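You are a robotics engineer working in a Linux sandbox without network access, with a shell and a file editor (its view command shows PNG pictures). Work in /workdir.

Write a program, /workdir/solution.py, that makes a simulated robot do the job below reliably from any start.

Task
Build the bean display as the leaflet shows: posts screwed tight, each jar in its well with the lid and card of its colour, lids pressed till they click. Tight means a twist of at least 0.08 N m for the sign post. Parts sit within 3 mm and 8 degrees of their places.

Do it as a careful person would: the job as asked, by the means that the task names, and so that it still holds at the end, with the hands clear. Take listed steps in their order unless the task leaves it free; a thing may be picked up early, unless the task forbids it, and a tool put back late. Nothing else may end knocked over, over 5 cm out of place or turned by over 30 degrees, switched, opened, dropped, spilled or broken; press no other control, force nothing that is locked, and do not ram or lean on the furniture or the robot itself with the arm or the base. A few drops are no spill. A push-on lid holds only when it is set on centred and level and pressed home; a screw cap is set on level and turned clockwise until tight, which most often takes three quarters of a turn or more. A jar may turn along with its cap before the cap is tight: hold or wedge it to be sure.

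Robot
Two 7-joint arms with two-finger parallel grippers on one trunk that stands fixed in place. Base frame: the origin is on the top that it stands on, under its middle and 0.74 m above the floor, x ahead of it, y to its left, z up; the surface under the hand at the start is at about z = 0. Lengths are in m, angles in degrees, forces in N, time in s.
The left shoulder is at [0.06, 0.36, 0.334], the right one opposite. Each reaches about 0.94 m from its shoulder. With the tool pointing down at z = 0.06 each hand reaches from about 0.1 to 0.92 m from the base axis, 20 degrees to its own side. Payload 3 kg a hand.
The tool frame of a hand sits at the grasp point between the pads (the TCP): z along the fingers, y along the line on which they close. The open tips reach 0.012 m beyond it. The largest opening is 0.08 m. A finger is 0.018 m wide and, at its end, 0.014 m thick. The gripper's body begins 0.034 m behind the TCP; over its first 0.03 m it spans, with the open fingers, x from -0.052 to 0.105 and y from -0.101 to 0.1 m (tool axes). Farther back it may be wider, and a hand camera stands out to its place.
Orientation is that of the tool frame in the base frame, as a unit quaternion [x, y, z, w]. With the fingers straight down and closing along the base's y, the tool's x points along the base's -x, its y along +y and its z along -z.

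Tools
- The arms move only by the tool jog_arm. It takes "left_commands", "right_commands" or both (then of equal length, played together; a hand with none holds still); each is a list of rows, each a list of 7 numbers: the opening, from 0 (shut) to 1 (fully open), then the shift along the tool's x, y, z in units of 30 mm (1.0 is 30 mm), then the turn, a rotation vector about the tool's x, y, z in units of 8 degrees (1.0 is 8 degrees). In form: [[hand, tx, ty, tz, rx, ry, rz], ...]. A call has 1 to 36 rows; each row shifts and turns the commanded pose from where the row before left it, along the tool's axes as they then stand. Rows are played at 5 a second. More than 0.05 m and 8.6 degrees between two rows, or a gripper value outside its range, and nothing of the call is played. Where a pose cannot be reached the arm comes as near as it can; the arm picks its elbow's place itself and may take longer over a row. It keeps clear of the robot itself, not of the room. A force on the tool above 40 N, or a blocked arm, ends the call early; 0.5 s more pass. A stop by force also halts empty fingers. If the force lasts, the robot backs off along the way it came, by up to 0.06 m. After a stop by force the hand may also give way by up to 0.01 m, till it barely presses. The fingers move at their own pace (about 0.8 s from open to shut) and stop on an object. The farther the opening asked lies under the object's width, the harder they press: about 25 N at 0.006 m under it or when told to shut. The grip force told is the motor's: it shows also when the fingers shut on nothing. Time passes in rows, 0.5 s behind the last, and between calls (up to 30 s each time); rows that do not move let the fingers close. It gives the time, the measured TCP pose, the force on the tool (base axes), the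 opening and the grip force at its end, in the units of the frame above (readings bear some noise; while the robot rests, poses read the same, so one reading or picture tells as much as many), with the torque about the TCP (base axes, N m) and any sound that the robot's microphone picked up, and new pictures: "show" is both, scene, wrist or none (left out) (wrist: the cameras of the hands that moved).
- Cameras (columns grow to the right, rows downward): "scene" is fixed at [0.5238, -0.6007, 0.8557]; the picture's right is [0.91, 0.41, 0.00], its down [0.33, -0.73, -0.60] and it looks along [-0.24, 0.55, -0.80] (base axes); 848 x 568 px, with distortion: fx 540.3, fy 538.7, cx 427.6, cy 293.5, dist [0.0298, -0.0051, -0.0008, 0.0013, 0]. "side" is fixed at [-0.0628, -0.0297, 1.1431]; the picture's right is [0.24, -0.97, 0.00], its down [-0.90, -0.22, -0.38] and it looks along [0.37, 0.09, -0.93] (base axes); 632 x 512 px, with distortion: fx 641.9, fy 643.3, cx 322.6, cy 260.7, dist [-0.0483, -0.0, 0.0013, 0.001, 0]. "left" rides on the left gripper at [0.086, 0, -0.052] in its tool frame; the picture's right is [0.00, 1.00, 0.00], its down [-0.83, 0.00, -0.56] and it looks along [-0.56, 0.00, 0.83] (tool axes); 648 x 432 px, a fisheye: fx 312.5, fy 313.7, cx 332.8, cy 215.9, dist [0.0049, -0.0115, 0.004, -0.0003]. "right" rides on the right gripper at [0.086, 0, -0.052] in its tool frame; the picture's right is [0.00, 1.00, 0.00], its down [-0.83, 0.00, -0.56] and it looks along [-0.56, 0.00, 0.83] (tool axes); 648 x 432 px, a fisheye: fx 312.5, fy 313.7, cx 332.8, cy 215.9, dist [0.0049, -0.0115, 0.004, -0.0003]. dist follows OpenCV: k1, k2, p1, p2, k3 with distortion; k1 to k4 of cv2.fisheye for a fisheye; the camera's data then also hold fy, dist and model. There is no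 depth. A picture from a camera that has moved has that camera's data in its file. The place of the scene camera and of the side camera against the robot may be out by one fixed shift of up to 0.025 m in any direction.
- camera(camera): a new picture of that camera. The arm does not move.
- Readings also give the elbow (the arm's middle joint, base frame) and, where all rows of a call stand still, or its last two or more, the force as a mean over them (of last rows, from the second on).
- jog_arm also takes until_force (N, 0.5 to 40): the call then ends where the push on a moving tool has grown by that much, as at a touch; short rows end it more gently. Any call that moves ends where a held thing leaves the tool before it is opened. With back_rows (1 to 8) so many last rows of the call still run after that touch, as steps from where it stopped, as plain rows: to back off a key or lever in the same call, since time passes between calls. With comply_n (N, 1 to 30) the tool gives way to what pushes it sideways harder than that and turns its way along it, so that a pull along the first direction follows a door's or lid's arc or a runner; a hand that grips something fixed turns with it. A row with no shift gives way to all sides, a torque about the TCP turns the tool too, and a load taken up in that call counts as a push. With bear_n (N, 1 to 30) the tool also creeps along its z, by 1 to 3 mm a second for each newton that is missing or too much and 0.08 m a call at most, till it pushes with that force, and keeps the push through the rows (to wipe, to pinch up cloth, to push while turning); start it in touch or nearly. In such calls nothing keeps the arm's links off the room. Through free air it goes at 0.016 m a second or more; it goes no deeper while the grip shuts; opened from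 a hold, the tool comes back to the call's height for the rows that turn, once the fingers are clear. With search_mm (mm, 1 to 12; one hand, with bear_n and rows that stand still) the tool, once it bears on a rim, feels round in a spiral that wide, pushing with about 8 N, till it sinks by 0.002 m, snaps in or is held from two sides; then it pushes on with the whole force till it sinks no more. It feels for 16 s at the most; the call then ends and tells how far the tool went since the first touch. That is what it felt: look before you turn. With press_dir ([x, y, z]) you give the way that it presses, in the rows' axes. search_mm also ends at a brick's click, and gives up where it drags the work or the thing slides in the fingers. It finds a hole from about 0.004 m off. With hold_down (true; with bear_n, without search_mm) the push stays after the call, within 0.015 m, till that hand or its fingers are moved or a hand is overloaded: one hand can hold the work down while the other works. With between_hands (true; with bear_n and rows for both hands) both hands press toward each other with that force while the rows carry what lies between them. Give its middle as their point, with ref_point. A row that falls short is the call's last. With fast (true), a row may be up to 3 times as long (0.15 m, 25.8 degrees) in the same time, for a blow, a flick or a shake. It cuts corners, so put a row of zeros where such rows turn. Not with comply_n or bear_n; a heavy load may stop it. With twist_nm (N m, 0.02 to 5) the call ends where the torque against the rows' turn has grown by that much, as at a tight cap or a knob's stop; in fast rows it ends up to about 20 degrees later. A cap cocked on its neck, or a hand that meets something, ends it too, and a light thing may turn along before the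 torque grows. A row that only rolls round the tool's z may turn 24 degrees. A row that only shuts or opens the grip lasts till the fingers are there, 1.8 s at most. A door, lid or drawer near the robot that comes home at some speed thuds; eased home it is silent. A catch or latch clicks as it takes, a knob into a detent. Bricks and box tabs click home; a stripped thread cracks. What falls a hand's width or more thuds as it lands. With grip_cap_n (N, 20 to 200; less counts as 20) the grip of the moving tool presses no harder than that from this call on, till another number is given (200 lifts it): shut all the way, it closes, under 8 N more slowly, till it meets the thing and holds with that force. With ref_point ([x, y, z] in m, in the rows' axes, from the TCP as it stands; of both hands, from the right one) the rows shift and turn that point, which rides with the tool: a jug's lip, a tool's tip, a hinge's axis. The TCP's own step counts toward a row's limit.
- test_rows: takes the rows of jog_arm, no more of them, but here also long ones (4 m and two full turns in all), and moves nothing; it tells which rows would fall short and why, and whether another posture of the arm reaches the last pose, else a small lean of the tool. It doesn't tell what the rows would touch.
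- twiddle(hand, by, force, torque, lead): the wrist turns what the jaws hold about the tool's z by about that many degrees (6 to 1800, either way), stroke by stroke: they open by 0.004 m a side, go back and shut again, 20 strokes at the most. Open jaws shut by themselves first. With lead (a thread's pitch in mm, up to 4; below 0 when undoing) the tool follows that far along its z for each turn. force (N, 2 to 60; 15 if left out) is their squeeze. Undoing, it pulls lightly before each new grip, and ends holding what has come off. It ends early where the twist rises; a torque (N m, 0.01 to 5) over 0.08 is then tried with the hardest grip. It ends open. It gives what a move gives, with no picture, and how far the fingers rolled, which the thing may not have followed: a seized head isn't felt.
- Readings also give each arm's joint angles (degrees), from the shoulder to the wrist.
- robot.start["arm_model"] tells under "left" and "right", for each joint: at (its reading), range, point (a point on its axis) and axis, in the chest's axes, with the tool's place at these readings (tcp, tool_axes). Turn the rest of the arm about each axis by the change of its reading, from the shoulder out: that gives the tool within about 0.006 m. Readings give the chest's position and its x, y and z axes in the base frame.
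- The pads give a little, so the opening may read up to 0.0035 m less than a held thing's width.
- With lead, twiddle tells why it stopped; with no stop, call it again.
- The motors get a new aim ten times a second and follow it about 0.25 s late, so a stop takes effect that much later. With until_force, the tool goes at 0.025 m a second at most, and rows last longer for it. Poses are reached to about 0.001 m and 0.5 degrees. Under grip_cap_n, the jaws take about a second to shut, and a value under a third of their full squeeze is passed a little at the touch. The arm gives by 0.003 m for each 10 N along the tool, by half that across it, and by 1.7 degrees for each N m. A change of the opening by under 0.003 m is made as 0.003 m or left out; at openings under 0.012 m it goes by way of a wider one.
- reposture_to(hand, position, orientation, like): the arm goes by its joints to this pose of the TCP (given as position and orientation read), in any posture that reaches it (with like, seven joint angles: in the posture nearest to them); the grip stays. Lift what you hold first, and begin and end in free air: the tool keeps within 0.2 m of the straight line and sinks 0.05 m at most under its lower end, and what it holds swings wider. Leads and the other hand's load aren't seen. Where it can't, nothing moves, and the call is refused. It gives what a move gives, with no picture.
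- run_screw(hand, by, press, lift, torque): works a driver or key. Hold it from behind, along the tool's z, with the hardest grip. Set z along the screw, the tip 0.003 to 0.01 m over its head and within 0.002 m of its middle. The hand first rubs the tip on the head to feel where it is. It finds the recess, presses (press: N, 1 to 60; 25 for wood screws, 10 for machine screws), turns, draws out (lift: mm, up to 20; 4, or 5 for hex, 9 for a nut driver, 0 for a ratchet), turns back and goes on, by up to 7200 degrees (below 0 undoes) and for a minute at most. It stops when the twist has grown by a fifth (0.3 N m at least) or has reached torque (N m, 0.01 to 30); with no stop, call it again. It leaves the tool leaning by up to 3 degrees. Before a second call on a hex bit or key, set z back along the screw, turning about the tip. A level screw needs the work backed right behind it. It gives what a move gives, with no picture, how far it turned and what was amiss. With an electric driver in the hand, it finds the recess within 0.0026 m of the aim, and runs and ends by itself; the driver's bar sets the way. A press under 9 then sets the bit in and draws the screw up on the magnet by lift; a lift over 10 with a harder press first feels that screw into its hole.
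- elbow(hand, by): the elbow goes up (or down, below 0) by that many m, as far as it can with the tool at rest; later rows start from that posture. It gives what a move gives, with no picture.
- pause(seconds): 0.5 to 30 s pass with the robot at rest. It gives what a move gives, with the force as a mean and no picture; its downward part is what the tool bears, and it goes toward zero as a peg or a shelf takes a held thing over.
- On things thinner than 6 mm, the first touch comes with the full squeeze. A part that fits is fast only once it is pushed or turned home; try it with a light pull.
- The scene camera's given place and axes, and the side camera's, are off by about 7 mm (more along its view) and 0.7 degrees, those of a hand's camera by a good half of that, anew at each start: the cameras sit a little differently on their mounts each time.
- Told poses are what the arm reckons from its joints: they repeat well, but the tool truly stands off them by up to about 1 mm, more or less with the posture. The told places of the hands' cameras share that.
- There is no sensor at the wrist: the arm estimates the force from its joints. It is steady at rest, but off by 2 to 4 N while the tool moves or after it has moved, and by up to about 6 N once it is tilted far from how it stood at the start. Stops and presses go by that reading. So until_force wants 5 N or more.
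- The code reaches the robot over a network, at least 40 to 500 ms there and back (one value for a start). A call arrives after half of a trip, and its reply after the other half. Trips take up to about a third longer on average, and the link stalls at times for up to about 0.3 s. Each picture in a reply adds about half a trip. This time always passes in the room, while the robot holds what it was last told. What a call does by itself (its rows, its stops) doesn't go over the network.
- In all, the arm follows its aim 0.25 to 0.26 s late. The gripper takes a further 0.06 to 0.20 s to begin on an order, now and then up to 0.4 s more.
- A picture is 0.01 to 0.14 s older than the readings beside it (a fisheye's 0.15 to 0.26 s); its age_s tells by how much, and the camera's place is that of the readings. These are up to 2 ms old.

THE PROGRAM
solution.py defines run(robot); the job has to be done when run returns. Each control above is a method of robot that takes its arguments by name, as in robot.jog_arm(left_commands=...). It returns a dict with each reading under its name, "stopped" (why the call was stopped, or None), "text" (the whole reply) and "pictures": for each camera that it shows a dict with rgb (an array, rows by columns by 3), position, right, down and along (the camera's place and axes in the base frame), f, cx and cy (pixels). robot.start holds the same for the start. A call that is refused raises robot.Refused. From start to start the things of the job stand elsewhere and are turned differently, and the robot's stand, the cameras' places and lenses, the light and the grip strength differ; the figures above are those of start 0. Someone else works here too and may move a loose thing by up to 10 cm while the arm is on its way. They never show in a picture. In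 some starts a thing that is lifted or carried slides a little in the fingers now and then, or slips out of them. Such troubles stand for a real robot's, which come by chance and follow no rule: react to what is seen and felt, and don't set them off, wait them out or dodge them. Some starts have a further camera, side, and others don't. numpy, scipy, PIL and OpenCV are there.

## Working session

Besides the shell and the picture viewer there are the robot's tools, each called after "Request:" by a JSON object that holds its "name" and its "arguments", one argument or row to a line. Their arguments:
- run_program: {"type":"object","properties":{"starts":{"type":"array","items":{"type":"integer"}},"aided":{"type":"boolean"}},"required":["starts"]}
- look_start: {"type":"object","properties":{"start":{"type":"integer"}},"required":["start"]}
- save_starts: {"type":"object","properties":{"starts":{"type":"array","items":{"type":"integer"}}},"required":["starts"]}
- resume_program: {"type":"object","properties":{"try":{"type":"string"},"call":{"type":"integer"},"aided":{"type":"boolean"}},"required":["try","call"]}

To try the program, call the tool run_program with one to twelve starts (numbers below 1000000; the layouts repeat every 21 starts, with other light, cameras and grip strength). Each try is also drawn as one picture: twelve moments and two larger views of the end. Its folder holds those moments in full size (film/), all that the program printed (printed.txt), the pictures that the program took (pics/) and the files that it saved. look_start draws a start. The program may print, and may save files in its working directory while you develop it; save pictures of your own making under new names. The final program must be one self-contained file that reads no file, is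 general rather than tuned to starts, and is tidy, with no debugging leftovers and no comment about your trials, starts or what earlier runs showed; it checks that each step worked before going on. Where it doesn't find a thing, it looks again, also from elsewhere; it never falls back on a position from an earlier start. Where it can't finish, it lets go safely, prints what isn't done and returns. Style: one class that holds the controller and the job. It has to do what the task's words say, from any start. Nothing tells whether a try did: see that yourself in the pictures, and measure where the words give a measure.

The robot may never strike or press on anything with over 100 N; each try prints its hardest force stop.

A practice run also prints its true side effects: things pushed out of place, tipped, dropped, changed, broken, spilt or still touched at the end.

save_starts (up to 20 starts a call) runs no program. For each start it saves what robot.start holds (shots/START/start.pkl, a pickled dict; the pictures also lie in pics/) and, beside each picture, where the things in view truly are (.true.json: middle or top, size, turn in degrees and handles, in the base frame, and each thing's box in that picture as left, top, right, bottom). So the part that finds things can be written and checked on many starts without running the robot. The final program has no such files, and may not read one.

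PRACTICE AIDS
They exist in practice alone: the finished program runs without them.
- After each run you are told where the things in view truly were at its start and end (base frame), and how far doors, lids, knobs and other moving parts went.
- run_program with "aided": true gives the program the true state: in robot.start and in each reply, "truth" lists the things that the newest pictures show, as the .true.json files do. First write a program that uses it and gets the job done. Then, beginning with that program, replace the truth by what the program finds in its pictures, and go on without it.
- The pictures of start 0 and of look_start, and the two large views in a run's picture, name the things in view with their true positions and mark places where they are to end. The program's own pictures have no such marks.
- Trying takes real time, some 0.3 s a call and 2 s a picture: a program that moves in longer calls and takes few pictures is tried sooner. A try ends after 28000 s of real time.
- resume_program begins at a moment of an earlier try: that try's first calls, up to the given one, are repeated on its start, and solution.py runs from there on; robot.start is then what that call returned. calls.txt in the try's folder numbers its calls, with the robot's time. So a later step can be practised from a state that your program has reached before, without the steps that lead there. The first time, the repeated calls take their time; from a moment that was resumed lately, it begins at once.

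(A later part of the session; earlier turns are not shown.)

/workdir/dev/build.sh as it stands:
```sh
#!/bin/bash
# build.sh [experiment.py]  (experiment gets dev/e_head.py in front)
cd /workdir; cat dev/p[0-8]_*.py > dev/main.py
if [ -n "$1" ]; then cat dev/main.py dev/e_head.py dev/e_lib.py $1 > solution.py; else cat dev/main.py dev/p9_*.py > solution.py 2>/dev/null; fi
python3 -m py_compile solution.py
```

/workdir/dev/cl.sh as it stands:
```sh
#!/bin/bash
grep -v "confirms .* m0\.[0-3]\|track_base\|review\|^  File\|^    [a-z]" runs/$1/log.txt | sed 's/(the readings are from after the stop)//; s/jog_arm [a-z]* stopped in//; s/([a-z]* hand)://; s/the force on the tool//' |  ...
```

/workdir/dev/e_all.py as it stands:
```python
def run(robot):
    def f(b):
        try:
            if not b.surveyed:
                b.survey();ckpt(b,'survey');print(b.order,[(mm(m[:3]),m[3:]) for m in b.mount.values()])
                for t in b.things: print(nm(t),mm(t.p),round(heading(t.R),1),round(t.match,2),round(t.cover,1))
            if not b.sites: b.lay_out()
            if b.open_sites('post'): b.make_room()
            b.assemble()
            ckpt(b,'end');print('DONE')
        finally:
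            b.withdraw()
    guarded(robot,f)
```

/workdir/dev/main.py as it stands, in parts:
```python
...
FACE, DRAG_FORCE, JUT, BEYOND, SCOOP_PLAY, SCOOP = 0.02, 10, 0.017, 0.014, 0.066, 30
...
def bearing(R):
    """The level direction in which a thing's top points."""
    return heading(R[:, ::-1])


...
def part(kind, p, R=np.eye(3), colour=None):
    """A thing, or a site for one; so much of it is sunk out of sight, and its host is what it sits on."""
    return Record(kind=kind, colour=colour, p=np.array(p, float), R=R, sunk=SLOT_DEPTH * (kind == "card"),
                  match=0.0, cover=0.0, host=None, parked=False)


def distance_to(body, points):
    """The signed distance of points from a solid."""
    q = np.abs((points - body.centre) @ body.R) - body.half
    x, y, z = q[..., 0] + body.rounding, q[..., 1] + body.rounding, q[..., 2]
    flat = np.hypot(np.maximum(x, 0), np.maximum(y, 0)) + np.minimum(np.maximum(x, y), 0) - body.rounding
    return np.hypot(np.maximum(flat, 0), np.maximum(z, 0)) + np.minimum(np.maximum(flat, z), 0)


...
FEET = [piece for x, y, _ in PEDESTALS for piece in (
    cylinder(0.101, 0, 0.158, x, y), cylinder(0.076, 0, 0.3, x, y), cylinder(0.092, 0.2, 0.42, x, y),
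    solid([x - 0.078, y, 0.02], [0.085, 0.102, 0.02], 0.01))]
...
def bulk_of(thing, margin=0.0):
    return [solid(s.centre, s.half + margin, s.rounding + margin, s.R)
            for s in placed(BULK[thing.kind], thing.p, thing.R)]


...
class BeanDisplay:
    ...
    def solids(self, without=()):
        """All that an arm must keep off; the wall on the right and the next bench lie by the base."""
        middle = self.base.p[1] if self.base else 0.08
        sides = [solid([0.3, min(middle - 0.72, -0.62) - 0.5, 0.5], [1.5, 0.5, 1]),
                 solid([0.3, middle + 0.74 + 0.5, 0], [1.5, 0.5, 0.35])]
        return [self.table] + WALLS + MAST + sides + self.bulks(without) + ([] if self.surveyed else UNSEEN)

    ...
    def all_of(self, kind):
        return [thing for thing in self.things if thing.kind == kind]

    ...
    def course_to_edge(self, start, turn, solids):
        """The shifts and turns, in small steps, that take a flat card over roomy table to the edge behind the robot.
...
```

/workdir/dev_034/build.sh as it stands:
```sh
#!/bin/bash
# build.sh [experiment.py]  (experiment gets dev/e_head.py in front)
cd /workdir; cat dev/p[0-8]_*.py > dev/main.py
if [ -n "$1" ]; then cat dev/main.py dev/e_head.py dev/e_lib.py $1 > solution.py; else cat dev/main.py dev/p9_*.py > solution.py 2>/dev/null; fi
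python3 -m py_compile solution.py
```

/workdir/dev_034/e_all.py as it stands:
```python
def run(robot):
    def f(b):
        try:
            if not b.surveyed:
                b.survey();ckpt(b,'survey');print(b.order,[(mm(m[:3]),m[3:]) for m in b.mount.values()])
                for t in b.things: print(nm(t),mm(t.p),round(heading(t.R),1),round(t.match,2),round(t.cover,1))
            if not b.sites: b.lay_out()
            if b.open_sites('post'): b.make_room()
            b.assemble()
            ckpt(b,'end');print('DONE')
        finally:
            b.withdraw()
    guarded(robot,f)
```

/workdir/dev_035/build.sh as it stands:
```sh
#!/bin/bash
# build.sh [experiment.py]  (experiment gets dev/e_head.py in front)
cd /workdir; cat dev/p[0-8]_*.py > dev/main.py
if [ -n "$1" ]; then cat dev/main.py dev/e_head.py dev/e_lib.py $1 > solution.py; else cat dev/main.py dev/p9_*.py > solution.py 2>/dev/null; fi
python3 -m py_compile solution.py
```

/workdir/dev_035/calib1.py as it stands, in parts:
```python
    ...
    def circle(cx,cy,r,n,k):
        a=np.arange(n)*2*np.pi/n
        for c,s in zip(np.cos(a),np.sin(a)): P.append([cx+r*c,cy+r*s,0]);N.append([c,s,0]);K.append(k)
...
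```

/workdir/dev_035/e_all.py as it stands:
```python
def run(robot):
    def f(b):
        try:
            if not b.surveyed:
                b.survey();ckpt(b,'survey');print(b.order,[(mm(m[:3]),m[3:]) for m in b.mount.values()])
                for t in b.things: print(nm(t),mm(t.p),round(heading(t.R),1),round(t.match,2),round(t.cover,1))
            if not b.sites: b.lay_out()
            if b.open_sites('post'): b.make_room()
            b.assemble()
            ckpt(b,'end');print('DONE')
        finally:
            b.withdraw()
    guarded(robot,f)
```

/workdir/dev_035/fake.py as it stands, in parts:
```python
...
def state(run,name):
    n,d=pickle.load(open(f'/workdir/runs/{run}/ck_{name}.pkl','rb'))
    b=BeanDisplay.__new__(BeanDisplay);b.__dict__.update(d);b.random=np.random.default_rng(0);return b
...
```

Request:
{"name": "run_program", "arguments": {
  "starts": [106,107,109,111,104,113],
  "aided": true
}}

```text
start 106: the program ran to its end; ended at 576 s after 244 calls; force stops 0; side effects: none; picture: runs/052_start106/film.png
truly, at the start (base frame, m): house blend jar middle [0.422, -0.103, 0.031], turned -26.0 degrees; house blend card middle [0.327, -0.455, 0.028], turned -90.0 degrees; highland coffee jar middle [0.132, -0.091, 0.031], turned 37.0 degrees; highland coffee card middle [0.327, -0.375, 0.028], turned -90.0 degrees; filter coffee jar middle [0.09, 0.108, 0.031], turned 43.0 degrees; filter coffee card middle [0.383, -0.455, 0.028], turned -90.0 degrees; valley coffee jar middle [0.591, 0.149, 0.031], turned 179.0 degrees; valley coffee card middle [0.383, -0.375, 0.028], turned -90.0 degrees; brass finial middle [0.133, 0.207, 0.013], turned 75.0 degrees; brass finial middle [0.086, 0.021, 0.013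], turned 157.0 degrees; header sign middle [0.355, -0.104, 0.023], turned -89.0 degrees; jar lid middle [0.246, -0.377, 0.008], turned -133.0 degrees; jar lid middle [0.446, -0.408, 0.008], turned 89.0 degrees; jar lid middle [0.462, -0.512, 0.008], turned 10.0 degrees; jar lid middle [0.42, -0.247, 0.008], turned 63.0 degrees; sign post middle [0.428, 0.061, 0.09], turned -102.0 degrees
truly, at the end (base frame, m): house blend jar middle [0.422, -0.103, 0.031], turned -26.0 degrees; house blend card middle [0.341, -0.309, 0.002], turned 89.0 degrees; highland coffee jar middle [0.132, -0.091, 0.031], turned 37.0 degrees; highland coffee card middle [0.208, -0.078, 0.037], turned -90.0 degrees; filter coffee jar middle [0.09, 0.108, 0.031], turned 43.0 degrees; filter coffee card middle [0.415, -0.31, 0.002], turned 0.0 degrees; valley coffee jar middle [0.591, 0.149, 0.031], turned 179.0 degrees; valley coffee card middle [0.207, -0.245, 0.037], turned -90.0 degrees; brass finial middle [0.133, 0.207, 0.013], turned 75.0 degrees; brass finial middle [0.086, 0.021, 0.013], turned 157.0 degrees; header sign middle [0.355, -0.1, 0.023], turned -89.0 degrees; jar lid middle [0.361, 0.199, 0.008], turned -148.0 degrees; jar lid middle [0.446, -0.408, 0.008], turned 89.0 degrees; jar lid middle [0.462, -0.512, 0.008], turned 10.0 degrees; jar lid middle [0.42, -0.247, 0.008], turned 63.0 degrees; sign post middle [0.428, 0.061, 0.09], turned -102.0 degrees
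RuntimeError: a card lies flat where it cannot be slid away
55 pics; 244 calls; cpu 133 clock 575.4 MB 322

start 107: the program ran to its end; ended at 1160 s after 526 calls; force stops 0; side effects: none; picture: runs/052_start107/film.png
truly, at the start (base frame, m): house blend jar middle [0.51, 0.16, 0.031], turned 0.0 degrees; house blend card middle [0.299, -0.505, 0.028], turned -75.0 degrees; highland coffee jar middle [0.063, 0.108, 0.031], turned 153.0 degrees; highland coffee card middle [0.278, -0.428, 0.028], turned -75.0 degrees; filter coffee jar middle [0.413, 0.147, 0.031], turned -180.0 degrees; filter coffee card middle [0.353, -0.49, 0.028], turned -75.0 degrees; valley coffee jar middle [0.148, 0.074, 0.031], turned -145.0 degrees; valley coffee card middle [0.332, -0.413, 0.028], turned -75.0 degrees; brass finial middle [0.425, 0.046, 0.013], turned 9.0 degrees; brass finial middle [0.419, -0.267, 0.013], turned -172.0 degrees; header sign middle [0.368, -0.161, 0.023], turned -91.0 degrees; jar lid middle [0.14, -0.529, 0.008], turned -155.0 degrees; jar lid middle [0.44, -0.097, 0.008], turned -94.0 degrees; jar lid middle [0.458, -0.419, 0.008], turned 8.0 degrees; jar lid middle [0.463, -0.505, 0.008], turned -5.0 degrees; sign post middle [0.314, 0.158, 0.09], turned -89.0 degrees
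truly, at the end (base frame, m): house blend jar middle [0.51, 0.16, 0.031], turned 0.0 degrees; house blend card middle [0.218, -0.027, 0.037], turned 92.0 degrees; highland coffee jar middle [0.063, 0.108, 0.031], turned 153.0 degrees; highland coffee card middle [0.22, -0.111, 0.037], turned 92.0 degrees; filter coffee jar middle [0.413, 0.147, 0.031], turned -180.0 degrees; filter coffee card middle [0.222, -0.196, 0.037], turned 92.0 degrees; valley coffee jar middle [0.148, 0.074, 0.031], turned -145.0 degrees; valley coffee card middle [0.225, -0.279, 0.037], turned -88.0 degrees; brass finial middle [0.425, 0.046, 0.013], turned 9.0 degrees; brass finial middle [0.419, -0.267, 0.013], turned -172.0 degrees; header sign middle [0.368, -0.161, 0.023], turned -91.0 degrees; jar lid middle [0.14, -0.529, 0.008], turned -155.0 degrees; jar lid middle [0.44, -0.097, 0.008], turned -94.0 degrees; jar lid middle [0.461, -0.422, 0.008], turned 13.0 degrees; jar lid middle [0.471, -0.511, 0.008], turned 3.0 degrees; sign post middle [0.314, 0.158, 0.09], turned -89.0 degrees
87 pics; 526 calls; cpu 232 clock 1159.9 MB 320

start 109: the program ran to its end; ended at 394 s after 174 calls; force stops 0; side effects: none; picture: runs/052_start109/film.png
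truly, at the start (base frame, m): house blend jar middle [0.388, 0.266, 0.031], turned -125.0 degrees; house blend card middle [0.279, -0.522, 0.028], turned -89.0 degrees; highland coffee jar middle [0.106, 0.063, 0.031], turned 131.0 degrees; highland coffee card middle [0.278, -0.442, 0.028], turned -89.0 degrees; filter coffee jar middle [0.071, 0.203, 0.031], turned 0.0 degrees; filter coffee card middle [0.335, -0.521, 0.028], turned -89.0 degrees; valley coffee jar middle [0.229, 0.081, 0.031], turned 61.0 degrees; valley coffee card middle [0.334, -0.441, 0.028], turned -89.0 degrees; brass finial middle [0.398, -0.397, 0.013], turned 176.0 degrees; brass finial middle [0.468, -0.002, 0.013], turned 31.0 degrees; header sign middle [0.358, -0.178, 0.023], turned -89.0 degrees; jar lid middle [0.127, -0.576, 0.008], turned -1.0 degrees; jar lid middle [0.458, -0.159, 0.008], turned -16.0 degrees; jar lid middle [0.462, -0.499, 0.008], turned 139.0 degrees; jar lid middle [0.438, -0.247, 0.008], turned -120.0 degrees; sign post middle [0.366, 0.115, 0.09], turned -74.0 degrees
truly, at the end (base frame, m): house blend jar middle [0.388, 0.266, 0.031], turned -125.0 degrees; house blend card middle [0.307, -0.368, 0.002], turned 10.0 degrees; highland coffee jar middle [0.106, 0.063, 0.031], turned 131.0 degrees; highland coffee card middle [0.217, -0.113, 0.037], turned 92.0 degrees; filter coffee jar middle [0.071, 0.203, 0.031], turned 0.0 degrees; filter coffee card middle [0.352, -0.384, 0.012], turned -12.0 degrees; valley coffee jar middle [0.229, 0.081, 0.031], turned 61.0 degrees; valley coffee card middle [0.224, -0.281, 0.037], turned -88.0 degrees; brass finial middle [0.398, -0.397, 0.013], turned 176.0 degrees; brass finial middle [0.468, -0.002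, 0.013], turned 31.0 degrees; header sign middle [0.358, -0.178, 0.023], turned -89.0 degrees; jar lid middle [0.127, -0.576, 0.008], turned -1.0 degrees; jar lid middle [0.458, -0.159, 0.008], turned -16.0 degrees; jar lid middle [0.462, -0.499, 0.008], turned 139.0 degrees; jar lid middle [0.438, -0.247, 0.008], turned -120.0 degrees; sign post middle [0.366, 0.115, 0.09], turned -74.0 degrees
RuntimeError: a card lies flat where it cannot be slid away
45 pics; 174 calls; cpu 119 clock 394.1 MB 312

start 111: the program ran to its end; ended at 755 s after 245 calls; force stops 0; side effects: none; picture: runs/052_start111/film.png
truly, at the start (base frame, m): house blend jar middle [0.254, 0.079, 0.031], turned 146.0 degrees; house blend card middle [0.292, -0.501, 0.028], turned -95.0 degrees; highland coffee jar middle [0.126, -0.207, 0.031], turned 125.0 degrees; highland coffee card middle [0.298, -0.421, 0.028], turned -95.0 degrees; filter coffee jar middle [0.195, 0.198, 0.031], turned -64.0 degrees; filter coffee card middle [0.347, -0.505, 0.028], turned -95.0 degrees; valley coffee jar middle [0.343, 0.288, 0.031], turned 114.0 degrees; valley coffee card middle [0.354, -0.426, 0.028], turned -95.0 degrees; brass finial middle [0.147, 0.029, 0.013], turned 19.0 degrees; brass finial middle [0.505, 0.136, 0.013], turned 107.0 degrees; header sign middle [0.355, -0.147, 0.023], turned -90.0 degrees; jar lid middle [0.142, -0.461, 0.008], turned -2.0 degrees; jar lid middle [0.419, -0.103, 0.008], turned -177.0 degrees; jar lid middle [0.439, -0.349, 0.008], turned 164.0 degrees; jar lid middle [0.424, -0.528, 0.008], turned 18.0 degrees; sign post middle [0.375, 0.194, 0.09], turned -87.0 degrees
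truly, at the end (base frame, m): house blend jar middle [0.254, 0.079, 0.031], turned 146.0 degrees; house blend card middle [0.214, -0.03, 0.037], turned 92.0 degrees; highland coffee jar middle [0.126, -0.207, 0.031], turned 125.0 degrees; highland coffee card middle [0.218, -0.115, 0.037], turned -87.0 degrees; filter coffee jar middle [0.195, 0.198, 0.031], turned -64.0 degrees; filter coffee card middle [0.221, -0.199, 0.037], turned 92.0 degrees; valley coffee jar middle [0.343, 0.288, 0.031], turned 114.0 degrees; valley coffee card middle [0.225, -0.283, 0.037], turned -88.0 degrees; brass finial middle [0.147, 0.029, 0.013], turned 19.0 degrees; brass finial middle [0.505, 0.136, 0.013], turned 107.0 degrees; header sign middle [0.355, -0.147, 0.023], turned -90.0 degrees; jar lid middle [0.142, -0.461, 0.008], turned -2.0 degrees; jar lid middle [0.419, -0.103, 0.008], turned -177.0 degrees; jar lid middle [0.439, -0.349, 0.008], turned 164.0 degrees; jar lid middle [0.424, -0.528, 0.008], turned 18.0 degrees; sign post middle [0.375, 0.194, 0.09], turned -87.0 degrees
62 pics; 245 calls; cpu 293 clock 754.8 MB 317

start 104: the program ran to its end; ended at 327 s after 155 calls; force stops 0; side effects: none; picture: runs/052_start104/film.png
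truly, at the start (base frame, m): house blend jar middle [0.113, 0.159, 0.031], turned 83.0 degrees; house blend card middle [0.25, -0.345, 0.028], turned -96.0 degrees; highland coffee jar middle [0.306, 0.513, 0.031], turned -30.0 degrees; highland coffee card middle [0.258, -0.265, 0.028], turned -96.0 degrees; filter coffee jar middle [0.183, 0.292, 0.031], turned -20.0 degrees; filter coffee card middle [0.306, -0.35, 0.028], turned -96.0 degrees; valley coffee jar middle [0.263, 0.42, 0.031], turned 37.0 degrees; valley coffee card middle [0.314, -0.271, 0.028], turned -96.0 degrees; brass finial middle [0.405, 0.183, 0.013], turned -33.0 degrees; brass finial middle [0.427, -0.077, 0.013], turned -3.0 degrees; header sign middle [0.358, 0.03, 0.023], turned -90.0 degrees; jar lid middle [0.035, -0.202, 0.008], turned 139.0 degrees; jar lid middle [0.433, 0.089, 0.008], turned -132.0 degrees; jar lid middle [0.564, -0.309, 0.008], turned 176.0 degrees; jar lid middle [0.397, -0.234, 0.008], turned 130.0 degrees; sign post middle [0.377, 0.334, 0.09], turned -111.0 degrees
truly, at the end (base frame, m): house blend jar middle [0.113, 0.159, 0.031], turned 83.0 degrees; house blend card middle [0.184, -0.428, 0.002], turned 58.0 degrees; highland coffee jar middle [0.306, 0.513, 0.031], turned -30.0 degrees; highland coffee card middle [0.17, -0.179, 0.002], turned 53.0 degrees; filter coffee jar middle [0.183, 0.292, 0.031], turned -20.0 degrees; filter coffee card middle [0.208, -0.013, 0.037], turned -90.0 degrees; valley coffee jar middle [0.263, 0.42, 0.031], turned 37.0 degrees; valley coffee card middle [0.208, -0.095, 0.037], turned -90.0 degrees; brass finial middle [0.405, 0.183, 0.013], turned -33.0 degrees; brass finial middle [0.427, -0.077, 0.013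], turned -3.0 degrees; header sign middle [0.358, 0.03, 0.023], turned -90.0 degrees; jar lid middle [0.035, -0.202, 0.008], turned 139.0 degrees; jar lid middle [0.433, 0.089, 0.008], turned -132.0 degrees; jar lid middle [0.564, -0.309, 0.008], turned 176.0 degrees; jar lid middle [0.397, -0.234, 0.008], turned 130.0 degrees; sign post middle [0.377, 0.334, 0.09], turned -111.0 degrees
RuntimeError: a card lies flat where it cannot be slid away
43 pics; 155 calls; cpu 72 clock 326.5 MB 323

start 113: the program ran to its end; ended at 810 s after 421 calls; force stops 0; side effects: none; picture: runs/052_start113/film.png
truly, at the start (base frame, m): house blend jar middle [0.046, 0.209, 0.031], turned 25.0 degrees; house blend card middle [0.352, -0.399, 0.028], turned -85.0 degrees; highland coffee jar middle [0.135, 0.191, 0.031], turned -71.0 degrees; highland coffee card middle [0.345, -0.319, 0.028], turned -85.0 degrees; filter coffee jar middle [0.117, 0.103, 0.031], turned 2.0 degrees; filter coffee card middle [0.408, -0.394, 0.028], turned -85.0 degrees; valley coffee jar middle [0.324, 0.259, 0.031], turned -88.0 degrees; valley coffee card middle [0.401, -0.314, 0.028], turned -85.0 degrees; brass finial middle [0.441, -0.1, 0.013], turned -27.0 degrees; brass finial middle [0.428, 0.126, 0.013], turned -66.0 degrees; header sign middle [0.354, 0.003, 0.023], turned -91.0 degrees; jar lid middle [0.25, -0.426, 0.008], turned 152.0 degrees; jar lid middle [0.447, 0.045, 0.008], turned -146.0 degrees; jar lid middle [0.216, -0.311, 0.008], turned -19.0 degrees; jar lid middle [0.447, -0.168, 0.008], turned -154.0 degrees; sign post middle [0.428, 0.269, 0.09], turned -73.0 degrees
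truly, at the end (base frame, m): house blend jar middle [0.046, 0.209, 0.031], turned 25.0 degrees; house blend card middle [0.208, 0.107, 0.037], turned -90.0 degrees; highland coffee jar middle [0.135, 0.191, 0.031], turned -71.0 degrees; highland coffee card middle [0.208, 0.021, 0.037], turned -90.0 degrees; filter coffee jar middle [0.117, 0.103, 0.031], turned 2.0 degrees; filter coffee card middle [0.208, -0.061, 0.037], turned -90.0 degrees; valley coffee jar middle [0.324, 0.259, 0.031], turned -88.0 degrees; valley coffee card middle [0.208, -0.145, 0.037], turned 90.0 degrees; brass finial middle [0.441, -0.1, 0.013], turned -27.0 degrees; brass finial middle [0.428, 0.126, 0.013], turned -66.0 degrees; header sign middle [0.354, 0.003, 0.023], turned -91.0 degrees; jar lid middle [0.25, -0.426, 0.008], turned 152.0 degrees; jar lid middle [0.447, 0.045, 0.008], turned -146.0 degrees; jar lid middle [0.216, -0.311, 0.008], turned -19.0 degrees; jar lid middle [0.447, -0.168, 0.008], turned -154.0 degrees; sign post middle [0.428, 0.269, 0.09], turned -73.0 degrees
78 pics; 421 calls; cpu 132 clock 809.5 MB 318
```

```bash
cd /workdir; for s in 106 109 104; do echo "## $s"; dev/cl.sh 052_start$s | grep "SHOVE\|stroke\|rubbed\|SCOOP\|Error" | grep -v "print\|super\|self\." | tail -8; done; for s in 107 113 111; do echo "## $s"; dev/cl.sh 052_start$s | grep -c SHOVE; dev/cl.sh 052_start$s | grep -c FORCE;  dev/cl.sh 052_start$s | grep "finish v" | sed 's/.*TRUE/TRUE/'; done; cat dev/ksim.py | head -50
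```

```text
## 106
-- ckpt 203 SHOVE from [ 361.3 -311.7   14. ] 179.0 tilt 24.0 TRUE[ 0.7  0.7 -1. ]
  stroke right pitch 15 92 of 92 by [-404.3 -358.9    0. ] turn 1.0 cost -86.2 [  23.   -4.   -2.  170.   80.    6. -103.]
  [213] rubbed tcp [ 365.6 -310.9   18.1] F [1.2 3.  1.9] w 0.016 grip 0.3
-- ckpt 224 SHOVE from [ 362.9 -309.5    2. ] -180.0 tilt 0.0 TRUE[ 0.1  0.5 -0. ]
  stroke left pitch 15 3 of 55 by [-25.9  -1.1   0. ] turn -0.0 cost -3.0 [65. 66.  1. 49.  1. 80.  5.]
  [237] rubbed tcp [ 341.7 -310.5   18.2] F [1.6 0.5 6.2] w 0.016 grip 0.1
-- ckpt 241 SHOVE from [ 341.3 -310.     2. ] 179.0 tilt 0.0 TRUE[-0.3  1.  -0. ]
RuntimeError: a card lies flat where it cannot be slid away
## 109
-- ckpt 172 SHOVE from [ 306. -368.    2.] -80.0 tilt 0.0 TRUE[ 1. -0. -0.]
RuntimeError: a card lies flat where it cannot be slid away
## 104
-- ckpt 152 SHOVE from [ 183.6 -427.7    2. ] 148.0 tilt 0.0 TRUE[ 0.4 -0.3 -0. ]
RuntimeError: a card lies flat where it cannot be slid away
## 107
6
11
TRUE[-0.3 -0.   0.6] t0
TRUE[1.  0.7 0.8] t3
TRUE[ 0.5 -0.3  0.8] t0
TRUE[ 0.8 -0.4 -0.4] t0
## 113
8
8
TRUE[-0.6  0.4 -1. ] t0
TRUE[ 0.5  0.  -0.5] t1
TRUE[ 0.3 -0.6  0.4] t0
TRUE[0.2 0.4 1.7] t0
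## 111
0
0
TRUE[ 0.3 -0.4 -0.3] t0
TRUE[-0.6  0.1  1. ] t1
TRUE[ 0.4 -0.3  1.1] t1
TRUE[-0.4  0.3  0.4] t0
from fake import *
def kinematic(b):
    def setq(h,q):
        p,R=tool_pose(b.arms[h],q[None]);b.readings.update({h+'_position':p[0],h+'_orientation':Rotation.from_matrix(R[0]).as_quat(),h+'_joint angles':q})
    def call(control,**a):
        if control=='reposture_to': setq(a['hand'],np.array(a['like']))
        else:
            h='left' if 'left_commands' in a else 'right';p,R=b.pose(h)
            for r in np.array(a[h+'_commands']):
                p,R=p+R@r[1:4]*.03,R@turn_matrix(r[4:]*8);b.readings[h+'_width']=max(r[0]*.08,.0034)
                if r[1:].any(): setq(h,solve_arm(b.arms[h],b.joints(h)[None],p[None],R[None],4,ease=False)[0][0])
        return {'stopped':None}
    b.call=call;b.look=lambda h:None
    def conf(v,t): t.match=1;return True
    b.confirms=conf
import signal,traceback
def kin(b,card):
    def alarm(*a): raise RuntimeError("slow "+" ".join(f.name for f in traceback.extract_stack()[2:9]))
    signal.signal(signal.SIGALRM,alarm);signal.alarm(90)
    kinematic(b);log=[];stroke,shove,travel=b.stroke,b.shove,b.travel
    class Done(Exception): pass
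    def k(*a):
        st=stroke(*a);log.append(f'{st.hand[0]}{180-lean(st.R[0]):.0f}');return st
    def s(c): shove(c);log[-1]+=f'>{",".join(map(str,(middle_of(card)[:2]*100).round().astype(int)))}@{bearing(card.R):.0f}'
    def tv(*a):
        r=travel(*a)
        if not r: log.append("X"+str(a[1].round().astype(int).tolist())+str(b.joints(a[0]).round().astype(int).tolist()))
        return r
    def take(c,st): log.append('SCOOP '+st.hand[0]);raise Done
    b.stroke,b.shove,b.travel,b.take=k,s,tv,take
    try: b.salvage(card);log.append('NO END')
    except Done: pass
    except RuntimeError as e: log.append(str(e))
    return log
if __name__=='__main__':
    import re
    rng=np.random.default_rng(int(sys.argv[1]))
    for n in sys.argv[2:]:
        run=f'044_start{n}';ck,col=re.findall(r'ckpt (\d+) == (\w+) card',open(f'/workdir/runs/{run}/log.txt').read())[-1]
        b=state(run,ck);b.table=table_from(-.088 if b.base.p[0]>.235 else -.138);c=one(b,'card',col);site=[s for s in b.sites if s.kind=='card' and s.colour==col][0]
        while True:
            u=rng.random();t=laid(c,c.p*u+site.p*(1-u)+rng.normal(0,.04,3),spin(UP,rng.uniform(0,360))@spin(EY,90));B=balls_of('card')
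            if gap_to(b.solids([c])[1:]+FEET,(B[:,:3]@t.R.T+t.p)[None],B[:,3])[0]>0: break
        settle(c,t);t0=time.time();m=(middle_of(c)[:2]*100).round();L=kin(b,c)
        print(n,m,*(L if 'SCOOP' not in L[-1] else [len(L)-1,'strokes',sum(l[0]=='X' for l in L),'X',L[-1]])[-5:],f'{time.time()-t0:.0f}s',flush=True)
```

```bash
cd /workdir/dev && cat > t.py <<'E'
from fake import *
tiles=[]
for run,ck in (('052_start106',241),('052_start109',172),('052_start104',152)):
    b=state(run,ck);c=next(filter(is_fallen,b.all_of('card')));S=b.solids([c])
    face=part('face',np.r_[(c.p+FACE*c.R[:,2])[:2],.004])
    sh,tu=b.course_to_edge(face.p,180-bearing(c.R)%360,S)
    g=np.moveaxis(np.mgrid[0.65:-.15:-.002,0.2:-.75:-.002,.006:.007:1],0,-1)[:,:,0]
    d=np.min([distance_to(s,g) for s in S[1:]+FEET],0);im=np.dstack([np.where(d<.003,60,230)]*3).astype(np.uint8)
    im[distance_to(bulk_of(c)[0],g)<.003]=(0,0,255)
    for p in face.p+sh: cv2.circle(im,(int((.2-p[1])/.002),int((.65-p[0])/.002)),2,(255,0,0),-1)
    tiles.append(im)
cv2.imwrite('out/a.png',np.hstack(tiles))
E
python3 t.py
```

```text
(no output)
```

View /workdir/dev/out/a.png

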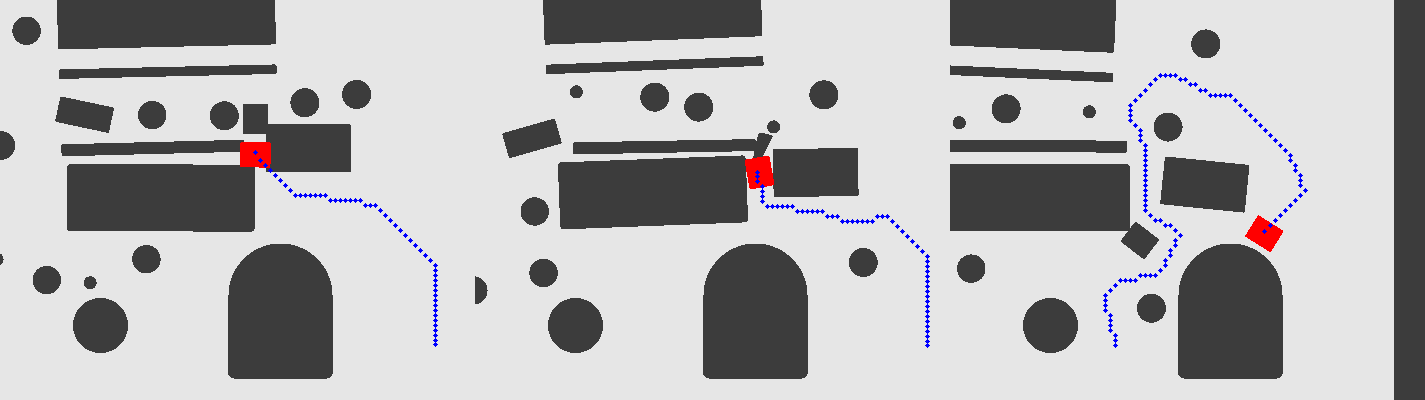

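```bash
cd /workdir && dev/build.sh && cp solution.py solution_052.py && rm -rf dev_052 && mkdir dev_052 && cp dev/p[0-9]_*.py dev_052/ && dev/build.sh dev/e_all.py
```

```text
(no output)
```

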